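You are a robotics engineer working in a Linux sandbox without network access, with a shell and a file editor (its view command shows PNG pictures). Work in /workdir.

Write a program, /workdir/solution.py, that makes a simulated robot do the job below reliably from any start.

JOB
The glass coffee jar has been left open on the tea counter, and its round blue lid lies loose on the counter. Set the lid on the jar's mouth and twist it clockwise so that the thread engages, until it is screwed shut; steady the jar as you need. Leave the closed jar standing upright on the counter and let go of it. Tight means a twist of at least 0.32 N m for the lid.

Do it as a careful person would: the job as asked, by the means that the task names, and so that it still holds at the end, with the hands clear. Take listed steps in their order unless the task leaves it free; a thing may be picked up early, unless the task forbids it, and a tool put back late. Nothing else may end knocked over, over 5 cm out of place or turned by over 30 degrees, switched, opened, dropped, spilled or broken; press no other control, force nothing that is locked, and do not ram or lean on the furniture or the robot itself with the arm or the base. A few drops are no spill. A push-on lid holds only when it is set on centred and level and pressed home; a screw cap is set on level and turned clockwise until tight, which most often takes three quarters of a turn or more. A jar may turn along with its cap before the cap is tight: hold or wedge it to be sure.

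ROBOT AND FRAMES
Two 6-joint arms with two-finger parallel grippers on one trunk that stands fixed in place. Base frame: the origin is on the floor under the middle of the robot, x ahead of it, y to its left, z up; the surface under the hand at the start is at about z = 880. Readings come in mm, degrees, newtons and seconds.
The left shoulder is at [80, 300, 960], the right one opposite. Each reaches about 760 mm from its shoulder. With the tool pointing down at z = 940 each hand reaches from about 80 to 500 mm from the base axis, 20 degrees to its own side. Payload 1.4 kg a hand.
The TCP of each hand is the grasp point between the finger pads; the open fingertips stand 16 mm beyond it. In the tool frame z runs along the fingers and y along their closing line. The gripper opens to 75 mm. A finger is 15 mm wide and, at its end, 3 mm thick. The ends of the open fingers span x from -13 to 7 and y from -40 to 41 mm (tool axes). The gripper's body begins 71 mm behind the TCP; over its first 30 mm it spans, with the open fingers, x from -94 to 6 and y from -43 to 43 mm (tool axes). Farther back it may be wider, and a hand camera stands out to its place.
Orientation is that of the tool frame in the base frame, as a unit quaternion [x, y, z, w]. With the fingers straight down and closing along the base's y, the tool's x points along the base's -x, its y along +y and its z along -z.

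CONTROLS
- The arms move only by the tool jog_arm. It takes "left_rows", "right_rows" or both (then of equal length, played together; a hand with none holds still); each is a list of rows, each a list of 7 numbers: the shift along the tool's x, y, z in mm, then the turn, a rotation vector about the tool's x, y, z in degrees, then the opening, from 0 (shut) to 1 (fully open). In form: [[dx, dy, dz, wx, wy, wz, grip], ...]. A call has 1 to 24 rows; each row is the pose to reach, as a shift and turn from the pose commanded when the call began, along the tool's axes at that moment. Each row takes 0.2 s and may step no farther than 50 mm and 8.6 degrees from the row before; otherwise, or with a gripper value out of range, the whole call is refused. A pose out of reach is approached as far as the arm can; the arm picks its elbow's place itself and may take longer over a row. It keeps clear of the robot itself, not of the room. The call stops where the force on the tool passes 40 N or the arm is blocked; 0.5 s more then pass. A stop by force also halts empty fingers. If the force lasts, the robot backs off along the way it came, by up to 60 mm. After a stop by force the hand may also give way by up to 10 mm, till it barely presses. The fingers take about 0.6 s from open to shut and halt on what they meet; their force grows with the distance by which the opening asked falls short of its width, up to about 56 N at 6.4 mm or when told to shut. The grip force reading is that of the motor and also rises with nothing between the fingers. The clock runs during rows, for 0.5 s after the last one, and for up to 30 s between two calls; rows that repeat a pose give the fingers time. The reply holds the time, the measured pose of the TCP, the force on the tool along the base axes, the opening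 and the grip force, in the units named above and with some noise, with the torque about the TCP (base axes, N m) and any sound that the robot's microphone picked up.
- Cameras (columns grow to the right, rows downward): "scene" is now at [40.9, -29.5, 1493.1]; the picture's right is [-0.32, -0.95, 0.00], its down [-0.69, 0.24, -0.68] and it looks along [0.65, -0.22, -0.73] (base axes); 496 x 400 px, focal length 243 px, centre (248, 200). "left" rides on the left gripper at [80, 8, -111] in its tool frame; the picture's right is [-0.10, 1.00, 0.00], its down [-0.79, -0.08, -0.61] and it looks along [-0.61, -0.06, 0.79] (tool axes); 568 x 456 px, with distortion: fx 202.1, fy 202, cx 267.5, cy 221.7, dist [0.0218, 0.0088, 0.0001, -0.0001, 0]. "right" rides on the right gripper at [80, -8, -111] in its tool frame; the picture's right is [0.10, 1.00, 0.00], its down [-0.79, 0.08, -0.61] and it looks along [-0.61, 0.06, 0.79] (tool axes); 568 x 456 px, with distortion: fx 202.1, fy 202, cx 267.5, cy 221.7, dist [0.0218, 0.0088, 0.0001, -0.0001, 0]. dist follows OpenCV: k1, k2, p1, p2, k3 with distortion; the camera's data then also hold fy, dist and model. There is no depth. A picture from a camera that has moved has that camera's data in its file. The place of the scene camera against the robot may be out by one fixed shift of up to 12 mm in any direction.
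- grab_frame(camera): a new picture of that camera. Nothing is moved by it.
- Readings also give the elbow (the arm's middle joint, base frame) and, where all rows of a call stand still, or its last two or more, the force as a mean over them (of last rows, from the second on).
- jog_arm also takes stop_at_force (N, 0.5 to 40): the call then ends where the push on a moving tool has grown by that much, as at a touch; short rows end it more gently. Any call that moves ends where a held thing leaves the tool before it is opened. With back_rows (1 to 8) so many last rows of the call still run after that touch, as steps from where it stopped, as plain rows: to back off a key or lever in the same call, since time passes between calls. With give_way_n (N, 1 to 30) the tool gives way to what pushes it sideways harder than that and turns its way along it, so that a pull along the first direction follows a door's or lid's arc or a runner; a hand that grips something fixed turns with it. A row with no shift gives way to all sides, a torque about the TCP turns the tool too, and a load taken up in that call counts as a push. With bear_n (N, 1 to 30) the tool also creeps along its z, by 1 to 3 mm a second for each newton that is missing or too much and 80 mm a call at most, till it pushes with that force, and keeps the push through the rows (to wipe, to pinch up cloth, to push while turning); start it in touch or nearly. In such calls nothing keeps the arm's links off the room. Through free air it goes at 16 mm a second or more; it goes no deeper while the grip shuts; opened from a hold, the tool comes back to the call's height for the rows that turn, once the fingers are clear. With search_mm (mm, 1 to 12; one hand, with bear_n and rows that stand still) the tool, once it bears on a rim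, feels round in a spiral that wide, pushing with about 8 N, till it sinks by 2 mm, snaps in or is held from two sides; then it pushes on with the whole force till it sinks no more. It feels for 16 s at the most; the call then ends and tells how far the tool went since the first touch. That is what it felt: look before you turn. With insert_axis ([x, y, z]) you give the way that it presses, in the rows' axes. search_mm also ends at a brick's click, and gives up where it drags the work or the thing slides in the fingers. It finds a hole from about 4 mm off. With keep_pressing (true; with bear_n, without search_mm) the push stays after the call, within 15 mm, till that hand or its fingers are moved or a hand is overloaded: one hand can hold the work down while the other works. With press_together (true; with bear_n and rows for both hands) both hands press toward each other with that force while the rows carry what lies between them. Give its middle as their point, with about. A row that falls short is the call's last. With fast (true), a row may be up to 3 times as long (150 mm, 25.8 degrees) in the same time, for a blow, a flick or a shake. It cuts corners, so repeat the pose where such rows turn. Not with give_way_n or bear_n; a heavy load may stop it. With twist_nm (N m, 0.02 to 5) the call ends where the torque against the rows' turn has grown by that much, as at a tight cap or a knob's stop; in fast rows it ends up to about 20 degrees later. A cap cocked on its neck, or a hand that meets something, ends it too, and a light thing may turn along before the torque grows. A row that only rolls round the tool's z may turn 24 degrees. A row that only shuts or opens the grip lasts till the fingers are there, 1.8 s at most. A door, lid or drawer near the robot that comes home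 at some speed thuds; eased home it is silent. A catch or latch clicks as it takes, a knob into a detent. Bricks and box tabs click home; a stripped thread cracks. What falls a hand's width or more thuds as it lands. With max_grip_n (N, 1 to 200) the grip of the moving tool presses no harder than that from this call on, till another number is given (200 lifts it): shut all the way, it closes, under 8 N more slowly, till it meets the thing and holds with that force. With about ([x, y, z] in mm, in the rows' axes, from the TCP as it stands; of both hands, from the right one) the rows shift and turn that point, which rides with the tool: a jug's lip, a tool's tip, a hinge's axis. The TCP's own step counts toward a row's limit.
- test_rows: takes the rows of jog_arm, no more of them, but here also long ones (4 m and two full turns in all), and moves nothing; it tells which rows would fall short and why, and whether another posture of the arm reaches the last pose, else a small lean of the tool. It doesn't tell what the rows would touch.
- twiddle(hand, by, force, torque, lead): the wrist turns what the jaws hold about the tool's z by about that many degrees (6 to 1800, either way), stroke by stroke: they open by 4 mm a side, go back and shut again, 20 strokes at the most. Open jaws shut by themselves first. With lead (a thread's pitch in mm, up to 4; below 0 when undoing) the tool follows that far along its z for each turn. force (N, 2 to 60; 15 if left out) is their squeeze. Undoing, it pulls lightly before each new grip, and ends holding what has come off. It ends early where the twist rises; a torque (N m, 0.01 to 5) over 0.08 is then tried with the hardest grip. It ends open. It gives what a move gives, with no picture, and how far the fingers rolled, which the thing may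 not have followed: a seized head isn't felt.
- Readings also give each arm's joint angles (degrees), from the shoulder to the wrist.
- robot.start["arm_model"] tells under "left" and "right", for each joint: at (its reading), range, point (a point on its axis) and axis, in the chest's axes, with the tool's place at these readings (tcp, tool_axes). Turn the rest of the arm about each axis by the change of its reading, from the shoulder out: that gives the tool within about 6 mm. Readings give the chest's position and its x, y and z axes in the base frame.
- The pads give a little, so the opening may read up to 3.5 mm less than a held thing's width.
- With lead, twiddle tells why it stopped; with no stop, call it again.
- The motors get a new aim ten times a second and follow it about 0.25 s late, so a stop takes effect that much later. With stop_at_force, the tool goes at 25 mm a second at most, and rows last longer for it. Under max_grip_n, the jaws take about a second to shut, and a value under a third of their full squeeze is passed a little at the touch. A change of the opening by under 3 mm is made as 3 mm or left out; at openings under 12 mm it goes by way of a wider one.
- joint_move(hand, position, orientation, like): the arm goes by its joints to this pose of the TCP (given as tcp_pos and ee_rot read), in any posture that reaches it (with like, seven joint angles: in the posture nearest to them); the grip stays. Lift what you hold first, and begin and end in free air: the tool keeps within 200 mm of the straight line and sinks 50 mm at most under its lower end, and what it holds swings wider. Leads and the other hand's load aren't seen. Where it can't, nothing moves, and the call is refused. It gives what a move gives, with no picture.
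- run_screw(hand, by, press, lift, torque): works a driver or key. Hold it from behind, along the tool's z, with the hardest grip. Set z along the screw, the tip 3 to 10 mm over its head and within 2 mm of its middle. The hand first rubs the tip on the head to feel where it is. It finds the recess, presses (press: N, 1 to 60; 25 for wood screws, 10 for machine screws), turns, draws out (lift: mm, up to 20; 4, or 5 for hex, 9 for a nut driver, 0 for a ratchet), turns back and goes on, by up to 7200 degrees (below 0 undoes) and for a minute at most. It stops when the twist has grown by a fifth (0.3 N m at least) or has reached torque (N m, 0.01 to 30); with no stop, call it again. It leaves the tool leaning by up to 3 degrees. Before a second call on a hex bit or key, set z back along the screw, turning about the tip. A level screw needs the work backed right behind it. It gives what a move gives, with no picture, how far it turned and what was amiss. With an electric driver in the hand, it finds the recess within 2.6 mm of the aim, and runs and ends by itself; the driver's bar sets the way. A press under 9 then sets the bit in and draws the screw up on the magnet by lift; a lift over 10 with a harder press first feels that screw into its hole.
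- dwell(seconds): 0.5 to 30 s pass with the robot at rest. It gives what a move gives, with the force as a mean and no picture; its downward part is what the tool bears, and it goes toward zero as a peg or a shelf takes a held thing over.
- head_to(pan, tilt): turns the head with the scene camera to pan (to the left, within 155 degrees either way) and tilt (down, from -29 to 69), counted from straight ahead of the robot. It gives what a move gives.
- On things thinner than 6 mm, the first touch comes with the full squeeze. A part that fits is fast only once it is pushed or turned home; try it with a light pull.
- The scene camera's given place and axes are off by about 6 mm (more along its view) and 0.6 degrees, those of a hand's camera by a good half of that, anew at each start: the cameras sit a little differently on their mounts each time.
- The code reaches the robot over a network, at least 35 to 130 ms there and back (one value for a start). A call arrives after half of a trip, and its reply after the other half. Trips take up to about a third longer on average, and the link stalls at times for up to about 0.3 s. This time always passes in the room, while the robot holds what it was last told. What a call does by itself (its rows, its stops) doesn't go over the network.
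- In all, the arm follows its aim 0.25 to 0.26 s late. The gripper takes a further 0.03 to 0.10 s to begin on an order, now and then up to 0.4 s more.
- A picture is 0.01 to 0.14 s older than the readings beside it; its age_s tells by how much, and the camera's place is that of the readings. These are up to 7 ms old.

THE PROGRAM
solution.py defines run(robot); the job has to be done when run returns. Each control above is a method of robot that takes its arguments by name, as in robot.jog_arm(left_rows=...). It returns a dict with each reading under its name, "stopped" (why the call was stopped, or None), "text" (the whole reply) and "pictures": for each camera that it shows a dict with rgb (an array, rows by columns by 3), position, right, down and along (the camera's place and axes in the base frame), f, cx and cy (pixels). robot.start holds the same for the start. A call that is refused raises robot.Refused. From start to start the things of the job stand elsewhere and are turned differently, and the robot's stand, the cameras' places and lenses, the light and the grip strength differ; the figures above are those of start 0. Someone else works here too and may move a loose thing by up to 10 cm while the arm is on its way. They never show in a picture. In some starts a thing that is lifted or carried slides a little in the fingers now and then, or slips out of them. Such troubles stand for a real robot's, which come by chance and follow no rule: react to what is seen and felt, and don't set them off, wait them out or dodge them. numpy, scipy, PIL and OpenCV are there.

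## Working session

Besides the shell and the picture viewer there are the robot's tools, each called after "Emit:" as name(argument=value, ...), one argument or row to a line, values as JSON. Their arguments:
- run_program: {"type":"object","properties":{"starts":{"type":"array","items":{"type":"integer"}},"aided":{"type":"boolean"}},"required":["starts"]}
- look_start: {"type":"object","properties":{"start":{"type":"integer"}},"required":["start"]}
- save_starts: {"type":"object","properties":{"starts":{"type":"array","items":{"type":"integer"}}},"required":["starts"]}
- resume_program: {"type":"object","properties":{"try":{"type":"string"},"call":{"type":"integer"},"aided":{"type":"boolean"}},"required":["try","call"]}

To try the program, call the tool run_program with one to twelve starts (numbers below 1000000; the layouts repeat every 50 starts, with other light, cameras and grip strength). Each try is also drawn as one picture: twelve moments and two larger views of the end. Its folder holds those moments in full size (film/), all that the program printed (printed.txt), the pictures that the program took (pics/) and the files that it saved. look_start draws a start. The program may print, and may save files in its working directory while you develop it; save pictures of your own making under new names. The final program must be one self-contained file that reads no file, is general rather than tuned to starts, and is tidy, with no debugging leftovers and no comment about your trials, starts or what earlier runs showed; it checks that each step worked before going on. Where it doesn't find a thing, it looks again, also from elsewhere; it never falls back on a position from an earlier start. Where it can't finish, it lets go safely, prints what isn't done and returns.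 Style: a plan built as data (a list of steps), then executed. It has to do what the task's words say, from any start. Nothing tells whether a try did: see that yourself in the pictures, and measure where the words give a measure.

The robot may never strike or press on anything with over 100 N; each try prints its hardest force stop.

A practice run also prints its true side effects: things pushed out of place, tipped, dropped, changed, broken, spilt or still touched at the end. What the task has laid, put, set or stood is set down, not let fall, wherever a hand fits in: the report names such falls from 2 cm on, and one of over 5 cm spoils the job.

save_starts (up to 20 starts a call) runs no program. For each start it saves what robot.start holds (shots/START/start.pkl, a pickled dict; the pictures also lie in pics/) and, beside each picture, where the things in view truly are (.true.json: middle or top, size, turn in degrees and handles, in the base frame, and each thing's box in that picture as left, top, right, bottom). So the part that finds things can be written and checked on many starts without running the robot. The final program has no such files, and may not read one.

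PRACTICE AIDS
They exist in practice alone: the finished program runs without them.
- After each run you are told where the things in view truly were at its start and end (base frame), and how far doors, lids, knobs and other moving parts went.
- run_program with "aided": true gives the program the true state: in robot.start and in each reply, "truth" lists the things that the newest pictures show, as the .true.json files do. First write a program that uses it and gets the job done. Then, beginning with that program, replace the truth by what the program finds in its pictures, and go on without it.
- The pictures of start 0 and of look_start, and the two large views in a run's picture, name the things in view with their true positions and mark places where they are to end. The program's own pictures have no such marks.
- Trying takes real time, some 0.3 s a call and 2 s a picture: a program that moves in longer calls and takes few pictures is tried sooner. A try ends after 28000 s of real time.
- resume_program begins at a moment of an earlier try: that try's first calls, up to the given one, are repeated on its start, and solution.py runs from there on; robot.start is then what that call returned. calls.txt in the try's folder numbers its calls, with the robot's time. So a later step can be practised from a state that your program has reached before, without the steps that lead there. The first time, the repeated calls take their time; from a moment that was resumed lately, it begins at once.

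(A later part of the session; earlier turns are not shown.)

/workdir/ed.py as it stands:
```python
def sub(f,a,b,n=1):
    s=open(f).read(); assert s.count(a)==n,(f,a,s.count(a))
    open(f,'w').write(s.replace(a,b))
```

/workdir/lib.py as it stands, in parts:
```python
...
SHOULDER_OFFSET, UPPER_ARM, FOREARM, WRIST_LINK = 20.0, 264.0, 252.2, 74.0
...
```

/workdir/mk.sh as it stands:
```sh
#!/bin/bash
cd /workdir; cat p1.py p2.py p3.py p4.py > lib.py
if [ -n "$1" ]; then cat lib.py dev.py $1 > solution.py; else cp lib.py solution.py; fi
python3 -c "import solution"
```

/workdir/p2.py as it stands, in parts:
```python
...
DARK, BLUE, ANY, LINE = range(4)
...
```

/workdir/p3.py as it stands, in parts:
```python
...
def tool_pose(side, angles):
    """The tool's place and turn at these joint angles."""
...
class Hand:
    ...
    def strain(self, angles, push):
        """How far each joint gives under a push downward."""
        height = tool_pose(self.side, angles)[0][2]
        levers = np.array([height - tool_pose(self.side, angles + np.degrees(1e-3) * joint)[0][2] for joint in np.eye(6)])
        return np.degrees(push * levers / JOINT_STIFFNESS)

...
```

```bash
cd /workdir && head -c 29000 p4.py
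```

```text
# ---------------------------------------------------------------- the job

PARKED = {"left": np.array([330.0, 330.0, 1060.0]), "right": np.array([330.0, -330.0, 1060.0])}
HEAD_POSES = [(-3, 50), (-22, 44), (20, 44)]
# A grip: the fingers' lean, the height over the thing's foot, how far short of its axis, and the openings that fit.
Grip = namedtuple("Grip", "lean height short gaps")
NECK_GRIP = Grip(62.0, 152.0, 0.0, (54.0, 67.0))
WAIST_GRIP = Grip(90.0, 60.0, 7.0, (69.5, 74.7))
LID_GRIP = Grip(52.0, 18.5, 4.0, (61.0, 67.0))
WAIST_HEADING = 25.0
AMPLE_REACH, EASY_REACH, TIGHT_REACH = 56.0, 35.0, 22.0  # what an arm has left to its full stretch
JAR_WEIGHT = 4.5
CARRY_HEIGHT, HOVER_HEIGHT, THREAD_HEIGHT = 13.0, JAR_HEIGHT + 12, JAR_HEIGHT - 8
# A flat hand's camera hangs below the counter's top, so it has to stay outside of the edge.
CAMERA_SETBACK = 122.0
# The jar is closed at a spot where the right camera clears the edge and the left hand can swing round the lid.
SPOT_FROM_EDGE = 58.0
ROOM_FOR_LID = 140.0
FAR_FROM_HOME = 180.0
# The lid's way onto the mouth: ahead of the mouth's middle, above the rim, its tilt, and the push downward.
HOOK_PATH = [(-5, 10, 12, 0.0), (-5, 0, 12, 0.0), (-5, -1, 12, 1.5), (2, -4, 12, 1.5), (1, -6, 0, 1.5),
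             (0, -10, 0, 2.0)]
HOOK_TRIES = (0, 0, 2, -2, 4, -4)  # how far to the left of the mouth's middle
TIGHT_TWIST = 0.45  # N m: the 0.32 that is asked for, and an allowance for the friction of the joints
LEAST_TURN, MOST_TURN = 150.0, 900.0
LOOSE, ENGAGED, TIGHT = "loose", "on the thread but not tight", "screwed tight"
ROUNDS = 10


def grip_pose(grip, foot, heading, back=0.0, above=0.0):
    place = foot + (grip.height + above) * UP - (grip.short + back) * heading_vector(heading)
    return place, tool_turn(heading, grip.lean)


def reach_left_over(hand, grip, foot):
    return hand.spare_reach(*grip_pose(grip, foot, hand.heading_to(foot)))


def lean_to_reach(hand, grip, start, goal, flattest):
    """The grip, as much flatter as it takes to hold a thing with its foot at the start and at the goal."""
    while grip.lean < flattest and min(reach_left_over(hand, grip, foot) for foot in (start, goal)) < EASY_REACH:
        grip = grip._replace(lean=grip.lean + 2)
    if reach_left_over(hand, grip, start) < 0:
        raise Trouble("it is out of reach")
    return grip


def check_hold(hand, grip):
    if not grip.gaps[0] < hand.gap < grip.gaps[1]:
        raise Trouble(f"the {hand.side} hand has no proper hold, at an opening of {hand.gap} mm")


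def take(hand, grip):
    hand.grip(0.0)
    check_hold(hand, grip)


class Job:
    """What is known of the counter, the jar and the lid, and the steps that the plan is made of."""

    def __init__(self, robot):
        self.robot, self.readings = robot, dict(robot.start)
        self.left, self.right = (Hand(robot, side, self.readings) for side in ("left", "right"))
        self.left.partner, self.right.partner = self.right, self.left
        self.head_poses = deque(HEAD_POSES)
        self.room_yaw = self.edge = None
        self.jar = self.lid = None  # their feet, as the head sees them
        self.home = self.spot = None  # where the jar stood at first, and where it is closed
        self.lid_on_jar, self.lid_lifted, self.thread, self.turned = False, False, LOOSE, 0.0
        self.neck_grip, self.lid_grip = NECK_GRIP, LID_GRIP
        self.neck = self.waist = None  # the jar's foot, while the right hand is round its neck or its waist
        self.cap = None  # the lid's foot, while the left hand is round it on the thread

    @property
    def closed(self):
        return self.thread == TIGHT

    # ---- finding things

    @property
    def inward(self):
        return heading_vector(self.room_yaw)

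    @property
    def leftward(self):
        return heading_vector(self.room_yaw + 90)

    def on_counter(self, depth, sideways):
        return (np.multiply.outer(self.edge + depth, self.inward) + np.multiply.outer(sideways, self.leftward)
                + COUNTER_Z * UP)

    def counter_views(self):
        """Pictures of the counter from one place after another."""
        for pan, tilt in self.head_poses:
            self.readings.update(self.robot.head_to(pan=pan, tilt=tilt))
            view = View(self.robot.grab_frame(camera="scene")["pictures"]["scene"])
            axes, doubt = room_axes(view, steps_within(30, 1.5))
            if doubt > 0.5:
                continue
            if self.edge is None:
                self.room_yaw = heading_of(axes[:, 0])
            view.axes = Rot.from_euler("z", self.room_yaw, degrees=True).as_matrix() @ axes.T @ view.axes
            self.edge = self.edge or front_edge(view, self.room_yaw)
            if self.edge:
                yield view
        for hand, heading in ((self.left, -40), (self.right, 40)) if self.edge else ():
            hand.move(PARKED[hand.side], tool_turn(heading, 30))
            view = hand.look(self.room_yaw)
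            self.park(hand)
            yield view

    def survey(self):
        self.jar = self.lid = None
        for view in self.counter_views():
            places = self.on_counter(*grid(np.arange(10, 330, 6), np.arange(-420, 400, 6)).T)
            if self.jar is None:
                place, score = search_counter(view, jar_patches(view), places)
                if score < 0.5:
                    continue
                self.jar = place
            on_jar = self.jar + grid(steps_within(12, 4), steps_within(12, 4), [145.0, 160.0])
            for options in (on_jar, places):
                place, score = search_counter(view, lid_patches(view), options)
                if score > 0.6:
                    self.lid, self.lid_on_jar = place, options is on_jar
                    self.thread = self.thread if self.lid_on_jar else LOOSE
                    return
        raise Trouble("no jar is seen standing on the counter" if self.jar is None else "the lid is not seen")

    def choose_spot(self):
        for hand in (self.left, self.right):
            hand.look(self.room_yaw)
        spots = self.on_counter(SPOT_FROM_EDGE, np.arange(-20.0, 115.0))
        spare = np.array([reach_left_over(self.left, LID_GRIP, spot + HOVER_HEIGHT * UP) for spot in spots])
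        self.home, self.spot = self.jar, spots[np.abs(spare - AMPLE_REACH).argmin()]

    def approach(self, hand, outline, grip, foot, heading, stations, least):
        """Go through stations (back from the grip, above it), looking anew at each. Returns the thing's foot."""
        height, upward = foot[2], 2.5 if foot[2] == COUNTER_Z else 8.0
        for number, station in enumerate(stations):
            hand.move(*grip_pose(grip, foot, heading, *station), step=12.0 if number else 20.0)
            view = hand.look(self.room_yaw)
            leeway = (6.0, 6.0, upward) if number else (15.0, 15.0, upward)
            foot, share = find_outline(view, partial(outline, view.eye), foot * FLAT + height * UP, leeway)
            if share < least:
                self.head_poses.rotate(-1)
                raise Trouble("it is not where it was seen before")
        return foot

    # ---- the jar

    def room_lacking(self):
        return 0.0 if self.lid_on_jar else max(ROOM_FOR_LID - (self.lid - self.jar) @ self.leftward, 0.0)

    def jar_must_move(self):
        return not self.lid_on_jar and (self.room_lacking() or np.linalg.norm(self.spot - self.jar) > 15)

    def jar_far_from_home(self):
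        return np.linalg.norm(self.home - self.jar) > FAR_FROM_HOME

    def take_neck(self):
        hand, heading = self.right, self.right.heading_to(self.jar)
        self.neck_grip = lean_to_reach(hand, NECK_GRIP, self.jar + 25 * UP, self.spot + 25 * UP, 86.0)
        outline = closed_jar_outline if self.closed else jar_outline
        self.neck = self.approach(hand, outline, self.neck_grip, self.jar, heading, [(130, 0), (60, 0)], 0.3)
        hand.creep(*grip_pose(self.neck_grip, self.neck, heading), stride=22.0)
        take(hand, self.neck_grip)

    def carry_jar(self, goal):
        hand, start, end = self.right, self.neck, self.neck + goal - self.jar
        for foot, step in ((start, 2.5), (end, 10.0)):
            pose = grip_pose(self.neck_grip, foot, hand.heading_to(foot), above=CARRY_HEIGHT)
            hand.move(*pose, step, push=-JAR_WEIGHT)
            hand.settle(*pose, within=5.0)
        self.jar, self.neck = goal, end
        check_hold(hand, self.neck_grip)
        self.set_jar_down()

    def set_jar_down(self):
        hand = self.right
        hand.move(hand.place * FLAT + (self.neck[2] + NECK_GRIP.height) * UP, step=2.5, free=False)
        hand.relax()

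    def make_room_for_lid(self):
        self.carry_jar(self.jar - (self.room_lacking() + 15) * self.leftward)

    def bring_jar(self):
        self.carry_jar(self.spot)
        self.leave_neck()

    def put_jar_back(self):
        self.carry_jar(self.on_counter(SPOT_FROM_EDGE + 10, self.home @ self.leftward))
        self.leave_neck()

    def leave_neck(self):
        hand, top, self.neck = self.right, self.neck[2] + JAR_HEIGHT, None
        if hand.gap < 20:
            hand.move(hand.place * FLAT + max(hand.place[2], top + 45) * UP, step=8.0, push=0.0, free=False)
        hand.grip(1.0)
        hand.move(hand.place - 100 * hand.ahead, step=12.0)

    def take_waist(self):
        hand, heading = self.right, self.room_yaw + WAIST_HEADING
        foot = self.approach(hand, jar_outline, WAIST_GRIP, self.jar, heading, [(110, 90), (70, 65)], 0.3)
        hand.move(*grip_pose(WAIST_GRIP, foot, heading, back=60), step=10.0)
        self.waist = foot
        hand.creep(*grip_pose(WAIST_GRIP, foot, heading, back=40))
        hand.creep(*grip_pose(WAIST_GRIP, foot, heading))
        take(hand, WAIST_GRIP)

    def leave_waist(self):
        hand, self.waist = self.right, None
        hand.grip(1.0)
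        hand.move(hand.place - 70 * hand.ahead, step=6.0)

    # ---- the lid

    @property
    def lid_rest(self):
        """A free place on the counter beside the spot."""
        return self.on_counter(85, self.spot @ self.leftward + 190)

    def close_on_lid(self):
        """Close the left hand on the lid where it lies. Returns its foot."""
        hand, heading = self.left, self.left.heading_to(self.lid)
        from_edge = (self.lid @ self.inward - self.edge) / (heading_vector(heading) @ self.inward)
        flattest = 66.0 if self.lid_on_jar or from_edge < CAMERA_SETBACK else LID_GRIP.lean
        grip = self.lid_grip = lean_to_reach(hand, LID_GRIP, self.lid, self.spot + HOVER_HEIGHT * UP, flattest)
        stations = np.array([(66, 52), (26, 26), (8, 6)]) + [0, 1.5 * (grip.lean - LID_GRIP.lean)]
        hand.move(*grip_pose(grip, self.lid, heading, *stations[0] + 30), step=25.0)
        foot = self.approach(hand, lid_outline, grip, self.lid, heading, stations, 0.3 if self.lid_on_jar else 0.6)
        hand.creep(*grip_pose(grip, foot, heading))
        hand.settle(*grip_pose(grip, foot, heading), within=2.5)
        take(hand, grip)
        return foot

    def lift_lid(self, height):
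        self.lid_lifted, self.thread, self.turned = True, LOOSE, 0.0
        self.left.move(self.left.place + height * UP, step=5.0)

    def take_lid(self):
        self.close_on_lid()
        self.lift_lid(CARRY_HEIGHT)
        self.carry_lid_aside()
        check_hold(self.left, LID_GRIP)

    def lid_grip_too_steep(self):
        return (self.lid_lifted and self.lid_grip.lean == LID_GRIP.lean
                and reach_left_over(self.left, self.lid_grip, self.spot + HOVER_HEIGHT * UP) < TIGHT_REACH)

    def retake_lid(self):
        self.lay_lid_down()
        self.left.grip(1.0)
        self.take_lid()

    def carry_lid_aside(self):
        hand = self.left
        place, turn = grip_pose(self.lid_grip, self.lid_rest, hand.heading_to(self.lid_rest), above=CARRY_HEIGHT)
        if hand.place[2] > place[2] + 60:
            hand.move(hand.place * FLAT + (place[2] + JAR_HEIGHT + 10) * UP, step=10.0, push=0.0, free=False)
            hand.move(place + (JAR_HEIGHT + 10) * UP - 30 * hand.ahead, turn)
        hand.move(place, turn, step=15.0)

    def lay_lid_down(self):
        hand = self.left
        self.carry_lid_aside()
        hand.move(hand.place - CARRY_HEIGHT * UP, step=3.0, push=1.0, free=False)
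        hand.relax()
        self.lid, self.lid_on_jar, self.lid_lifted = self.lid_rest, False, False

    def take_lid_on_jar(self):
        """Take a lid that lies on the jar: it stays there if it has sunk onto the thread, else it is lifted."""
        foot = self.close_on_lid()
        if self.thread == ENGAGED or foot[2] < COUNTER_Z + LID_SEAT + 7:
            self.cap, self.thread = foot, ENGAGED
        else:
            self.lift_lid(20.0)

    def bring_lid(self):
        hand = self.left
        near, turn = grip_pose(self.lid_grip, self.waist, hand.heading_to(self.waist), 45, HOVER_HEIGHT + 13)
        hand.move(near + 110 * self.leftward + 50 * self.inward, turn)
        hand.move(near, turn)
        check_hold(hand, LID_GRIP)

    def see_held_lid(self, view):
        """The held lid's foot and axis in tool axes."""
        hand, (place, turn) = self.left, self.left.pose
        frame = turn * tool_turn(0, self.lid_grip.lean).inv()
        hide_gripper(view, place, turn, hand.gap, fingers=False)

        def axis(tilts):
            return frame.apply(unit(np.r_[np.radians(tilts), 1.0]))

        guess = place + frame.apply([LID_GRIP.short, 0, -LID_GRIP.height])
        foot = slide_outline(view, lambda at: lid_outline(view.eye, at, axis([0, 0])), guess, 4.0)
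        values, share = fit_outline(view, lambda v: lid_outline(view.eye, v[:3], axis(v[3:])),
                                    np.r_[foot, 0, 0], np.array([10, 10, 10, 3.0, 1.5]))
        hide_gripper(view, place, turn, hand.gap)
        if share < 0.4:
            raise Trouble("the lid has shifted in the fingers")
        return turn.inv().apply(values[:3] - place), turn.inv().apply(axis(values[3:]))

    def hover_lid(self, foot):
        """Bring the held lid just over the mouth. Returns the jar's foot, and the lid's foot and level turn."""
        hand = self.left
        for _ in range(6):
            view = hand.look(self.room_yaw)
            held, axis = self.see_held_lid(view)
            expected = foot * FLAT + COUNTER_Z * UP
            foot, share = find_outline(view, partial(jar_outline, view.eye), expected, (5.0, 5.0, 1.5))
            if share < 0.18:
                raise Trouble("the jar's mouth is not seen")
            turn = tool_turn(hand.heading_to(foot), self.lid_grip.lean)
            turn = Rot.from_rotvec(np.cross(turn.apply(axis), UP)) * turn
            miss = foot + HOVER_HEIGHT * UP - hand.place - hand.turn.apply(held)
            if abs(miss @ np.cross(UP, hand.ahead)) < 0.9 and np.linalg.norm(miss) < 5:
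                break
            hand.settle(foot + HOVER_HEIGHT * UP - turn.apply(held), turn, within=0.7, tries=1)
        return foot, held, turn

    def seat_lid(self):
        """Hook the tilted lid's near edge over the rim, then level it, till it sinks onto the thread."""
        hand, foot = self.left, self.waist
        for aside in HOOK_TRIES:
            foot, held, turn = self.hover_lid(foot)
            ahead = heading_vector(hand.angles[0])
            rim = foot + JAR_HEIGHT * UP + aside * np.cross(UP, ahead)
            for forward, height, tilt, push in HOOK_PATH:
                tilted = Rot.from_rotvec(tilt * np.cross(ahead, UP), degrees=True) * turn
                hand.move(rim + forward * ahead + height * UP - tilted.apply(held), tilted, 2.5, push, free=height > 5)
            check_hold(hand, LID_GRIP)
            lid = hand.place + hand.turn.apply(held)
            if lid[2] < foot[2] + THREAD_HEIGHT:
                self.cap, self.lid_lifted, self.lid_on_jar, self.thread = lid, False, True, ENGAGED
                return
            hand.move(foot + HOVER_HEIGHT * UP - turn.apply(held), turn, 4.0, push=0.0)
        raise Trouble("the lid does not go onto the mouth")

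    def swing_range(self):
        """The left hand's first and last heading in a clockwise stroke."""
        hand, radial = self.left, self.left.heading_to(self.cap)
        headings = np.arange(min(radial + 35, self.room_yaw + WAIST_HEADING - 23), radial - 35, -1.0)
        spare = np.array([hand.spare_reach(*grip_pose(self.lid_grip, self.cap, heading)) for heading in headings])
        return headings[(spare > TIGHT_REACH) | (np.abs(headings - radial) < 12)][[0, -1]]

    def stroke(self, end, push):
        """Turn the lid clockwise about its axis, up to a heading. Returns whether it got tight."""
        hand, (place, turn) = self.left, self.left.pose
        whole, turned, step = heading_of(hand.ahead) - end, 0.0, 4.0
        while turned < whole - 1:
            angles = np.linspace(turned, min(turned + step, whole), 2 + int(step / 4))[1:]
            spins = [Rot.from_euler("z", -angle, degrees=True) for angle in (*angles, angles[-1])]
            hand.follow([(self.cap + spin.apply(place - self.cap), spin * turn) for spin in spins], push)
            self.turned, turned = self.turned + angles[-1] - turned, angles[-1]
            check_hold(hand, LID_GRIP)
            check_hold(self.right, WAIST_GRIP)
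            twist = (hand.reading("moment")[2] - self.right.reading("moment")[2]) / 2
            if twist > TIGHT_TWIST:
                return True
            step = 3.0 if twist > 0.2 else min(2 * step, 11.0)
        return False

    def regrip(self, heading):
        hand = self.left
        hand.relax()
        hand.grip(1.0)
        start = heading_of(hand.ahead)
        headings = np.linspace(start, heading, 2 + int(abs(heading - start) / 5))
        hand.follow([grip_pose(self.lid_grip, self.cap, h) for h in (*headings, heading)], free=True)
        take(hand, LID_GRIP)

    def screw_lid(self):
        """Turn stroke by stroke, till both hands feel the lid tight, and again so with a fresh grip."""
        hand, (first, last) = self.left, self.swing_range()
        height, limit = hand.place[2], self.turned + MOST_TURN
        tight = self.stroke(last, 1.5)
        self.cap = self.cap + (hand.place[2] - height) * UP
        while self.turned < limit:
            self.regrip((first + last) / 2 if tight else first)
            before, tight = tight, self.stroke(last, 1.0)
            if before and tight:
                if self.turned < LEAST_TURN:
                    raise Trouble("the lid binds before it is screwed home")
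                self.thread = TIGHT
                return
        raise Trouble("the lid turns without getting tight")

    # ---- the end

    def park(self, hand):
        if np.linalg.norm(hand.place - PARKED[hand.side]) > 40:
            hand.move(hand.place - 60 * heading_vector(hand.angles[0] + hand.angles[4]) + 40 * UP, step=12.0, push=0.0)
        hand.move(PARKED[hand.side], tool_turn(0, 45), step=25.0)

    def let_go(self):
        """Set down whatever is held, and take both hands clear."""
        if self.neck is not None:
            if self.right.holding:
                self.set_jar_down()
            self.leave_neck()
        if self.cap is not None:
            self.left.relax()
        elif self.lid_lifted and self.left.holding:
            self.lay_lid_down()
        self.lid_lifted, self.cap = False, None
        if self.waist is not None:
            self.leave_waist()
        for hand in (self.right, self.left):
            if hand.holding:
                hand.grip(1.0)
            self.park(hand)
            if hand.opening < 1:
                hand.grip(1.0)

    def inspect(self):
        self.survey()
        if not self.closed:
            raise Trouble("the lid is not on the jar")


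Step = namedtuple("Step", "what action needed", defaults=[lambda job: True])
PLAN = [
    Step("take the hands out of the view", Job.let_go),
    Step("find the jar and the lid", Job.survey),
    Step("choose a spot that both hands reach", Job.choose_spot, lambda job: job.spot is None),
    Step("take the jar by its neck", Job.take_neck, Job.jar_must_move),
    Step("move the jar away from the lid", Job.make_room_for_lid, Job.room_lacking),
    Step("pick up the lid", Job.take_lid, lambda job: not job.lid_on_jar),
    Step("take the lid anew with a flatter hand", Job.retake_lid, Job.lid_grip_too_steep),
    Step("stand the jar between the hands", Job.bring_jar, lambda job: job.neck is not None),
    Step("hold the jar by its waist", Job.take_waist, lambda job: not job.closed),
    Step("bring the lid to the jar", Job.bring_lid, lambda job: job.lid_lifted),
    Step("take hold of the lid on the jar", Job.take_lid_on_jar, lambda job: job.lid_on_jar and not job.closed),
    Step("set the lid on the jar's mouth", Job.seat_lid, lambda job: job.thread == LOOSE),
    Step("screw the lid tight", Job.screw_lid, lambda job: job.thread == ENGAGED),
    Step("let go of the jar", Job.let_go),
    Step("see the lid on the jar", Job.inspect),
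    Step("take the closed jar", Job.take_neck, Job.jar_far_from_home),
    Step("put the jar back where it stood", Job.put_jar_back, lambda job: job.neck is not None),
    Step("take the hands clear", Job.let_go),
    Step("see that the closed jar stands", Job.inspect),
]


def attempt(job, steps):
    """Do the steps that are needed. Returns the one that failed, or None."""
    for step in steps:
        try:
            if step.needed(job):
                step.action(job)
        except (Trouble, job.robot.Refused) as trouble:
            print(f"Could not {step.what}: {trouble}.")
            return step
    return None


def run(robot):
    job = Job(robot)
    for _ in range(ROUNDS):
        failed = attempt(job, PLAN)
        if failed is None:
            print("Done: the lid is screwed tight and the jar stands on the counter.")
            return
    attempt(job, [Step("let go safely", Job.let_go)])
    print(f"Not done: could not {failed.what}; the lid is {job.thread}.")
```

```bash
cd /workdir && awk 'length>120{print FILENAME": "FNR": "$0}' p1.py p2.py p3.py p4.py; cat ed.py; cat x3.py; cat dev.py | head -80
```

```text
p2.py: 82:     strength = np.select([kinds == DARK, kinds == BLUE, kinds == LINE], [darker, bluer, line], np.maximum(darker, bluer))
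p3.py: 37:     out = SHOULDER_OFFSET + UPPER_ARM * np.sin(shoulder) + FOREARM * np.sin(shoulder + elbow) + WRIST_LINK * np.cos(pitch)
p3.py: 162:         levers = np.array([height - tool_pose(self.side, angles + np.degrees(1e-3) * joint)[0][2] for joint in np.eye(6)])
def sub(f,a,b,n=1):
    s=open(f).read(); assert s.count(a)==n,(f,a,s.count(a))
    open(f,'w').write(s.replace(a,b))
_run=run
def run(robot):
    trace_plan(); dev_run(robot,_run)


# ======== development harness
import pickle, os, traceback
np.set_printoptions(precision=1, suppress=True, linewidth=200)
DEV = dict(calls=0, log=[], moves=[], truth={}, step='', verbose=False)
import builtins
_trace = []
def print(*a, **k):
    line = ' '.join(str(x) for x in a); _trace.append(line)
    if line.startswith(('Could', 'Done', 'Not done', 'CRASH')): builtins.print(line)
class Spy:
    def __init__(s, robot):
        s._r = robot; s.start = robot.start; s.Refused = robot.Refused
        for t in robot.start.get('truth') or []:
            if t['name'] in ('lid', 'coffee jar'): DEV['truth'][t['name']] = t
    def __getattr__(s, name):
        def f(**kw):
            r = getattr(s._r, name)(**kw); DEV['calls'] += 1
            if r.get('truth'):
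                for t in r['truth']:
                    if t['name'] in ('lid', 'coffee jar'): DEV['truth'][t['name']] = t
            if r.get('stopped'): print('   STOP', name, r['stopped'])
            extra = [l for l in r['text'].split('\n') if l and not l.startswith(('time_s', 'left', 'right', 'chest', 'head', 'taken', 'stops so far'))]
            if extra and name != 'test_rows': print('   TEXT', extra)
            if name == 'grab_frame': DEV['pic'] = r['pictures'][kw['camera']]
            elif DEV['verbose'] and name == 'jog_arm':
                h = 'left' if 'left_rows' in kw else 'right'
                print('   jog', DEV['calls'], h, len(kw[h + '_rows']), r[h + '_tcp_pos'], 'F', r[h + '_force'], 'M', r[h + '_moment'], r[h + '_finger_gap'], tr())
            return r
        return f
def tr():
    return ' '.join('%s %s y%d t%s' % (k[-3:], [int(x) for x in t['centre']], t['yaw'], t['tilt']) for k, t in DEV['truth'].items())
_look = Hand.look
def look(self, *a, **k):
    v = _look(self, *a, **k)
    DEV['log'].append(dict(step=DEV['step'], call=DEV['calls'], side=self.side, pic=DEV['pic'], eye=v.eye, axes=v.axes, tcp=self.place, turn=self.turn.as_quat(),
                           gap=self.gap, offsets=self.offsets.copy(), truth=dict(DEV['truth']), fits=[]))
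    return v
Hand.look = look
_play = Hand.play
def play(self, poses, **k):
    try: return _play(self, poses, **k)
    finally: DEV['moves'].append(dict(side=self.side, call=DEV['calls'], step=DEV['step'], aim=self.aim[0], aim_turn=self.aim[1].as_quat(), offsets=self.offsets.copy(), shift=self.shift.copy(), push=self.push, lags=self.lags.copy(),
        rd={k: v for k, v in self.readings.items() if k not in ('pictures', 'truth', 'text')}, truth=dict(DEV['truth'])))
_follow = Hand.follow
def follow(self, poses, push=None, free=False):
    _follow(self, poses, push, free)
    p, t = poses[-1]; a = self.ahead; B = np.array([a, np.cross(UP, a), UP]); rd = self.readings
    print('   mv', DEV['calls'], self.side[0], len(poses), 'F' if free else 'c', 'p%.1f' % self.push, self.place, 'h%.0f' % heading_of(a), 'err', B @ (self.place - p), '%.1f' % np.degrees((t * self.turn.inv()).magnitude()),
          'Mz', rd['left_moment'][2], rd['right_moment'][2], 'g', rd['left_finger_gap'], rd['right_finger_gap'], tr())
Hand.follow = follow
_search = search_counter
def search_counter(view, patches, places):
    r = _search(view, patches, places); print('   search', r[0], '%.2f' % r[1]); return r
Hand.play = play
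_fit = fit_outline
def fit_outline(view, outline, guess, leeway):
    r = _fit(view, outline, guess, leeway)
    if DEV['log'] and np.array_equal(view.eye, DEV['log'][-1]['eye']):
        e = DEV['log'][-1]; px, n, o, w = edge_offsets(view, *outline(r[0]), 2.0)
        e['fits'].append(dict(values=r[0], share=r[1], px=px, o=o, w=w, hidden=np.packbits(view.hidden>0)))
        print('   fit', len(DEV['log']) - 1, e['side'], len(px), r[0], 'q %.2f' % r[1], 'off', e['offsets'][3:], tr())
    return r
def save(job, name):
    st = {k: tuple(v) if k.endswith('_grip') else v for k, v in job.__dict__.items() if k not in ('robot', 'left', 'right', 'readings')}
    hands = {h: {k: v for k, v in getattr(job, h).__dict__.items() if k not in ('robot', 'readings', 'partner')} for h in ('left', 'right')}
    pickle.dump((st, hands, {k: v for k, v in job.readings.items() if k != 'pictures'}, DEV['calls']), open(f'state_{name}_{DEV["calls"]}.pkl', 'wb'))
def restore(robot, path):
    st, hands, rd, DEV['calls'] = pickle.load(open(path, 'rb'))
    job = Job.__new__(Job); job.__dict__.update({k: Grip(*v) if k.endswith('_grip') else v for k, v in st.items()}); job.robot = robot; job.readings = rd
    for h in hands:
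        o = Hand.__new__(Hand); o.__dict__.update(hands[h]); o.robot = robot; o.readings = rd; setattr(job, h, o)
    job.left.partner, job.right.partner = job.right, job.left
    return job
def trace_plan():
    PLAN[:] = [s._replace(action=traced(s.action)) for s in PLAN]
def traced(step):
    def f(job, *a, **k):
        DEV['step'] = step.__name__
```

```bash
cd /workdir && python3 - <<'E'
from ed import sub
sub('p2.py','''    strength = np.select([kinds == DARK, kinds == BLUE, kinds == LINE], [darker, bluer, line], np.maximum(darker, bluer))
''','''    either = np.maximum(darker, bluer)
    strength = np.select([kinds == DARK, kinds == BLUE, kinds == LINE], [darker, bluer, line], either)
''')
sub('p3.py','''    out = SHOULDER_OFFSET + UPPER_ARM * np.sin(shoulder) + FOREARM * np.sin(shoulder + elbow) + WRIST_LINK * np.cos(pitch)
''','''    out = (SHOULDER_OFFSET + UPPER_ARM * np.sin(shoulder) + FOREARM * np.sin(shoulder + elbow)
           + WRIST_LINK * np.cos(pitch))
''')
sub('p3.py','''        height = tool_pose(self.side, angles)[0][2]
        levers = np.array([height - tool_pose(self.side, angles + np.degrees(1e-3) * joint)[0][2] for joint in np.eye(6)])
''','''        nudged = np.array([tool_pose(self.side, angles + np.degrees(1e-3) * joint)[0][2] for joint in np.eye(6)])
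        levers = tool_pose(self.side, angles)[0][2] - nudged
''')
sub('p4.py','share < 0.18','share < 0.15')
E
./mk.sh x3.py && awk 'length>120{print FILENAME": "FNR": "$0}' lib.py
```

```text
(no output)
```

Emit:
run_program(
  starts=[77,78,79],
  aided=true,
)

```text
start 77: the program ran to its end; ended at 195 s after 138 calls; force stops 0; side effects: none; picture: runs/031_start77/film.png
truly, at the start (base frame, mm): coffee jar middle [540.0, -92.0, 961.0], turned -12.0 degrees; tea counter drawer 1 middle [653.0, -173.0, 710.0], slid to 0.0 (shut 0.0, open 391.0); lid middle [568.0, 12.0, 893.0], turned -3.0 degrees; kettle switch middle [730.0, 486.0, 918.0], turned to 0.0 degrees (shut 0.0, open 14.0); microwave door middle [393.0, -723.0, 1021.0], turned to 0.0 degrees (shut 0.0, open 100.0)
truly, at the end (base frame, mm): coffee jar middle [524.0, 64.0, 961.0], turned 3.0 degrees; lid middle [524.0, 64.0, 1034.0], turned 97.0 degrees; microwave door middle [393.0, -723.0, 1021.0], turned to 0.0 degrees (shut 0.0, open 100.0)
truly, parts that move: tea counter drawer 1 slides from 0 (shut) to 391 (open) mm: 0 at the start, 0 to 0 on the way, 0 at the end; kettle switch turns from 0 (shut) to 14 (open) degrees: 0 at the start, 0 to 0 on the way, 0 at the end; microwave door turns from 0 (shut) to 100 (open) degrees: 0 at the start, 0 to 0 on the way, 0 at the end; tea counter drawer 2 slides from 0 (shut) to 391 (open) mm: -0 at the start, -0 to -0 on the way, -0 at the end; kettle lid turns from 0 (shut) to 82 (open) degrees: -0 at the start, -0 to -0 on the way, -0 at the end
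Done: the lid is screwed tight and the jar stands on the counter.

start 78: the program ran to its end; ended at 221 s after 150 calls; force stops 0; side effects: none; picture: runs/031_start78/film.png
truly, at the start (base frame, mm): coffee jar middle [550.0, -101.0, 961.0], turned -107.0 degrees; lid middle [597.0, 101.0, 893.0], turned -3.0 degrees; microwave door middle [431.0, -635.0, 1021.0], turned to 0.0 degrees (shut 0.0, open 100.0); tea counter drawer 1 middle [685.0, -83.0, 710.0], slid to 0.0 (shut 0.0, open 391.0)
truly, at the end (base frame, mm): coffee jar middle [555.0, -108.0, 961.0], turned -108.0 degrees; lid middle [555.0, -108.0, 1034.0], turned 77.0 degrees; microwave door middle [431.0, -635.0, 1021.0], turned to 0.0 degrees (shut 0.0, open 100.0); microwave turntable middle [596.0, -652.0, 928.0], turned to 0.0 degrees (shut 0.0, open 90.0)
truly, parts that move: microwave door turns from 0 (shut) to 100 (open) degrees: 0 at the start, 0 to 0 on the way, 0 at the end; tea counter drawer 1 slides from 0 (shut) to 391 (open) mm: 0 at the start, 0 to 0 on the way, 0 at the end; microwave turntable turns from 0 (shut) to 90 (open) degrees: 0 at the start, 0 to 0 on the way, 0 at the end; tea counter drawer 2 slides from 0 (shut) to 391 (open) mm: -0 at the start, -0 to -0 on the way, -0 at the end; kettle switch turns from 0 (shut) to 14 (open) degrees: 0 at the start, 0 to 0 on the way, 0 at the end
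Done: the lid is screwed tight and the jar stands on the counter.

start 79: the program ran to its end; ended at 227 s after 146 calls; force stops 0; side effects: none; picture: runs/031_start79/film.png
truly, at the start (base frame, mm): coffee jar middle [549.0, -243.0, 961.0], turned 39.0 degrees; lid middle [560.0, 65.0, 893.0], turned 3.0 degrees; kettle switch middle [668.0, 554.0, 918.0], turned to 0.0 degrees (shut 0.0, open 14.0); microwave door middle [468.0, -685.0, 1021.0], turned to 0.0 degrees (shut 0.0, open 100.0); tea counter drawer 1 middle [665.0, -110.0, 710.0], slid to 0.0 (shut 0.0, open 391.0)
truly, at the end (base frame, mm): coffee jar middle [534.0, -250.0, 961.0], turned 38.0 degrees; lid middle [534.0, -250.0, 1034.0], turned 62.0 degrees; microwave door middle [468.0, -685.0, 1021.0], turned to 0.0 degrees (shut 0.0, open 100.0); kettle switch middle [668.0, 554.0, 918.0], turned to 0.0 degrees (shut 0.0, open 14.0)
truly, parts that move: kettle switch turns from 0 (shut) to 14 (open) degrees: 0 at the start, 0 to 0 on the way, 0 at the end; microwave door turns from 0 (shut) to 100 (open) degrees: 0 at the start, 0 to 0 on the way, 0 at the end; tea counter drawer 1 slides from 0 (shut) to 391 (open) mm: 0 at the start, 0 to 0 on the way, 0 at the end; tea counter drawer 2 slides from 0 (shut) to 391 (open) mm: -0 at the start, -0 to -0 on the way, -0 at the end
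Done: the lid is screwed tight and the jar stands on the counter.
```

```bash
cd /workdir; python3 summ.py 031
```

```text
031_start77 OK t193 waist 73.0 pushed 1 looks 5 hooks 1 gapend 73.0 Tmax 0.48 seatz 1037 turned 261 (max 262) tilt 1 q tnJ 0.52 tlL 0.94 twJ 0.51 slL 0.76 slJ 0.44
031_start78 OK t219 waist 73.6 pushed 1 looks 3 hooks 1 gapend 73.5 Tmax 0.54 seatz 1037 turned 267 (max 268) tilt 1 q tnJ 0.59 tlL 1.00 twJ 0.51 slL 1.00 slJ 0.31 tnJ 0.39
031_start79 OK t226 waist 72.9 pushed 2 looks 4 hooks 1 gapend 72.9 Tmax 0.55 seatz 1037 turned 266 (max 266) tilt 1 q tnJ 0.59 tlL 0.96 twJ 0.53 slL 0.84 slJ 0.45 tnJ 0.60
```

```bash
cd /workdir; for i in 1 2 3 4; do cp p$i.py p${i}_v5.py; done; cat x20.py; ./mk.sh x20.py
```

```text
_run=run
SC=int(os.getcwd().split('start')[-1]) if 'start' in os.getcwd() else -1
ONCE=set()
def once(k):
    if k in ONCE: return False
    ONCE.add(k); return True
def after(name,f):
    old=getattr(Job,name)
    def g(job,*a,**k):
        r=old(job,*a,**k); f(job); return r
    g.__name__=name; setattr(Job,name,g)
    PLAN[:]=[s._replace(action=g) if s.action is old else s for s in PLAN]
def shift(attr,d):
    def f(job):
        if once('s'): setattr(job,attr,getattr(job,attr)+np.r_[d,0])
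    return f
def drop(job):
    if once('d'):
        job.left.grip(1.0); raise Trouble('test drop')
if SC==61: after('choose_spot',shift('lid',(0,70)))
if SC==62: after('choose_spot',shift('lid',(50,-60)))
if SC==63: after('choose_spot',shift('jar',(0,45)))
if SC==64: after('choose_spot',shift('jar',(0,-90)))
if SC==65:
    def f(job):
        if job.turned>90 and once('t'): raise Trouble('test')
    after('stroke',f)
if SC in(66,74,75,76): after('hover_lid',drop)
if SC in(67,68):
    _lp=lid_patches; N=[0]
    def lid_patches(view):
        N[0]+=1
        return [(o,i*0,w) for o,i,w in _lp(view)] if N[0]<=(3 if SC==67 else 1) else _lp(view)
if SC==69: after('bring_jar',shift('jar',(0,60)))
if SC==70:
    _mv=Hand.move
    def move(self,*a,**k):
        _mv(self,*a,**k)
        if DEV['step']=='seat_lid' and once('d'): self.grip(1.0); raise Trouble('test drop')
    Hand.move=move
if SC==171: PLAN[:]=[s._replace(needed=lambda job: once('r')) if s.action is Job.retake_lid else s for s in PLAN]
def rest(job):
    if once('d'):
        h=job.left; h.move(h.place+6*np.cross(UP,h.ahead)); h.move(h.place-12*UP,step=3.,free=False); h.grip(1.0); raise Trouble('test rest')
if SC==73: after('hover_lid',rest)
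if SC==72: after('choose_spot',shift('jar',(90,0)))
def run(robot):
    trace_plan(); dev_run(robot,_run)
```

Emit:
run_program(
  starts=[66],
  aided=true,
)

```text
start 66: the program ran to its end; ended at 244 s after 161 calls; force stops 0; side effects: none; picture: runs/032_start66/film.png
truly, at the start (base frame, mm): coffee jar middle [504.0, -66.0, 961.0], turned -161.0 degrees; lid middle [576.0, 55.0, 893.0], turned 0.0 degrees; tea counter drawer 1 middle [673.0, -125.0, 710.0], slid to 0.0 (shut 0.0, open 391.0); kettle switch middle [706.0, 538.0, 918.0], turned to 0.0 degrees (shut 0.0, open 14.0); microwave door middle [449.0, -690.0, 1021.0], turned to 0.0 degrees (shut 0.0, open 100.0)
truly, at the end (base frame, mm): coffee jar middle [544.0, 91.0, 961.0], turned -149.0 degrees; lid middle [544.0, 91.0, 1033.0], turned 95.0 degrees; microwave door middle [449.0, -690.0, 1021.0], turned to 0.0 degrees (shut 0.0, open 100.0)
truly, parts that move: tea counter drawer 1 slides from 0 (shut) to 391 (open) mm: 0 at the start, 0 to 0 on the way, 0 at the end; kettle switch turns from 0 (shut) to 14 (open) degrees: 0 at the start, 0 to 0 on the way, 0 at the end; microwave door turns from 0 (shut) to 100 (open) degrees: 0 at the start, 0 to 0 on the way, 0 at the end; tea counter drawer 2 slides from 0 (shut) to 391 (open) mm: -0 at the start, -0 to -0 on the way, -0 at the end; kettle lid turns from 0 (shut) to 82 (open) degrees: -0 at the start, -0 to -0 on the way, -0 at the end
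Could not set the lid on the jar's mouth: test drop.
Done: the lid is screwed tight and the jar stands on the counter.
```

```bash
cd /workdir && cat summ.py; ls runs/031_start77; grep -n "mv" runs/031_start77/trace.txt 2>/dev/null | sed -n '1,3p'; ls runs | tail -40 | tr '\n' ' '
```

```text
from cal import *
import sys,glob,re,os
for d in sorted([d for a in sys.argv[1:] for d in glob.glob(f'runs/{a}*')],key=lambda d:(d[:8],int(d.split('start')[1]))):
    f=d+'/trace.txt' if os.path.exists(d+'/trace.txt') else d+'/printed.txt'
    L=open(f).read().split('\n'); M=pickle.load(open(d+'/moves.pkl','rb')); G=pickle.load(open(d+'/log.pkl','rb'))
    sc=[m for m in M if m['step']=='screw_lid']; out=d[5:]+' '+('OK ' if any(l.startswith('Done') for l in L) else 'FAIL ')+'t%d'%M[-1]['rd']['time_s']
    w=[m['rd']['right_finger_gap'] for m in M if m['step']=='take_waist']
    tw=[m for m in M if m['step']=='take_waist']
    if w: out+=' waist %.1f'%w[-1]
    if tw and tw[-1]['truth']: out+=' pushed %.0f'%np.linalg.norm(np.subtract(tw[-1]['truth']['coffee jar']['centre'],tw[max(-len(tw),-7)]['truth']['coffee jar']['centre']))
    se=[m for m in M if m['step']=='seat_lid']
    out+=' looks %d hooks %d'%(sum(e['step']=='seat_lid' for e in G),sum(a['push']==0 and b['push']>0 for a,b in zip(se,se[1:])))
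    if sc:
        T=[(m['rd']['left_moment'][2]-m['rd']['right_moment'][2])/2 for m in sc]
        out+=' gapend %.1f Tmax %.2f'%(sc[-1]['rd']['right_finger_gap'],max(T))
        if sc[0]['truth']:
            allm=se[-1:]+[m for m in M if m['call']>=sc[0]['call']]
            rel=np.unwrap([m['truth']['lid']['yaw']-m['truth']['coffee jar']['yaw'] for m in allm],period=360)
            out+=' seatz %d turned %d (max %d) tilt %d'%(allm[0]['truth']['lid']['centre'][2],rel[0]-rel[-1],rel[0]-rel.min(),max(m['truth']['coffee jar']['tilt'] for m in sc))
    q={}
    for e in G:
        for ft in e['fits']: q.setdefault((e['step'],len(ft['px'])),[]).append(ft['share'])
    out+=' q '+' '.join('%s%s %.2f'%(k[0].split('_')[0][0]+k[0].split('_')[-1][0],'J' if k[1]>100 else 'L',min(v)) for k,v in q.items())
    print(out)
    for l in L:
        if l.startswith(('Could','CRASH','Not')) or ('TEXT' in l and 'held thing' not in l and 'stops so far' not in l): print('      ',l[:170])
calls.txt
film
film.png
log.pkl
moves.pkl
pics
printed.txt
solution.py
state_bring_jar_40.pkl
state_bring_lid_54.pkl
state_choose_spot_8.pkl
state_inspect_134.pkl
state_inspect_138.pkl
state_let_go_132.pkl
state_let_go_136.pkl
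state_let_go_4.pkl
state_make_room_for_lid_22.pkl
state_screw_lid_124.pkl
state_seat_lid_69.pkl
state_survey_6.pkl
state_take_lid_34.pkl
state_take_neck_16.pkl
state_take_waist_52.pkl
trace.txt
2:   mv 1 r 7 F p0.0 [ 335.  -301.8  924.5] h-143 err [ 0.1 -0.4  0.1] 0.1 Mz -0.02 0.02 g 75.0 75.0 jar [540, -92, 961] y-12 t0 lid [568, 12, 893] y-3 t0
3:   mv 2 r 7 F p0.0 [ 330.2 -331.3 1062.2] h-0 err [ 0.2 -1.3  2.2] 0.6 Mz 0.0 -0.06 g 75.0 75.0 jar [540, -92, 961] y-12 t0 lid [568, 12, 893] y-3 t0
4:   mv 3 l 7 F p0.0 [336.4 303.4 932.5] h135 err [ 0.  -0.  -0.7] 0.2 Mz 0.01 -0.08 g 75.0 75.0 jar [540, -92, 961] y-12 t0 lid [568, 12, 893] y-3 t0
026_start19 026_start31 026_start39 027_start31 027_start50 027_start51 027_start52 027_start53 027_start54 027_start55 027_start56 027_start57 027_start58 027_start59 027_start60 028_start61 028_start62 028_start63 028_start64 028_start65 028_start66 028_start67 028_start68 028_start69 028_start70 028_start71 028_start72 029_start66 029_start71 029_start73 030_start66 030_start74 030_start75 030_start76 030_start83 030_start87 031_start77 031_start78 031_start79 032_start66 
```

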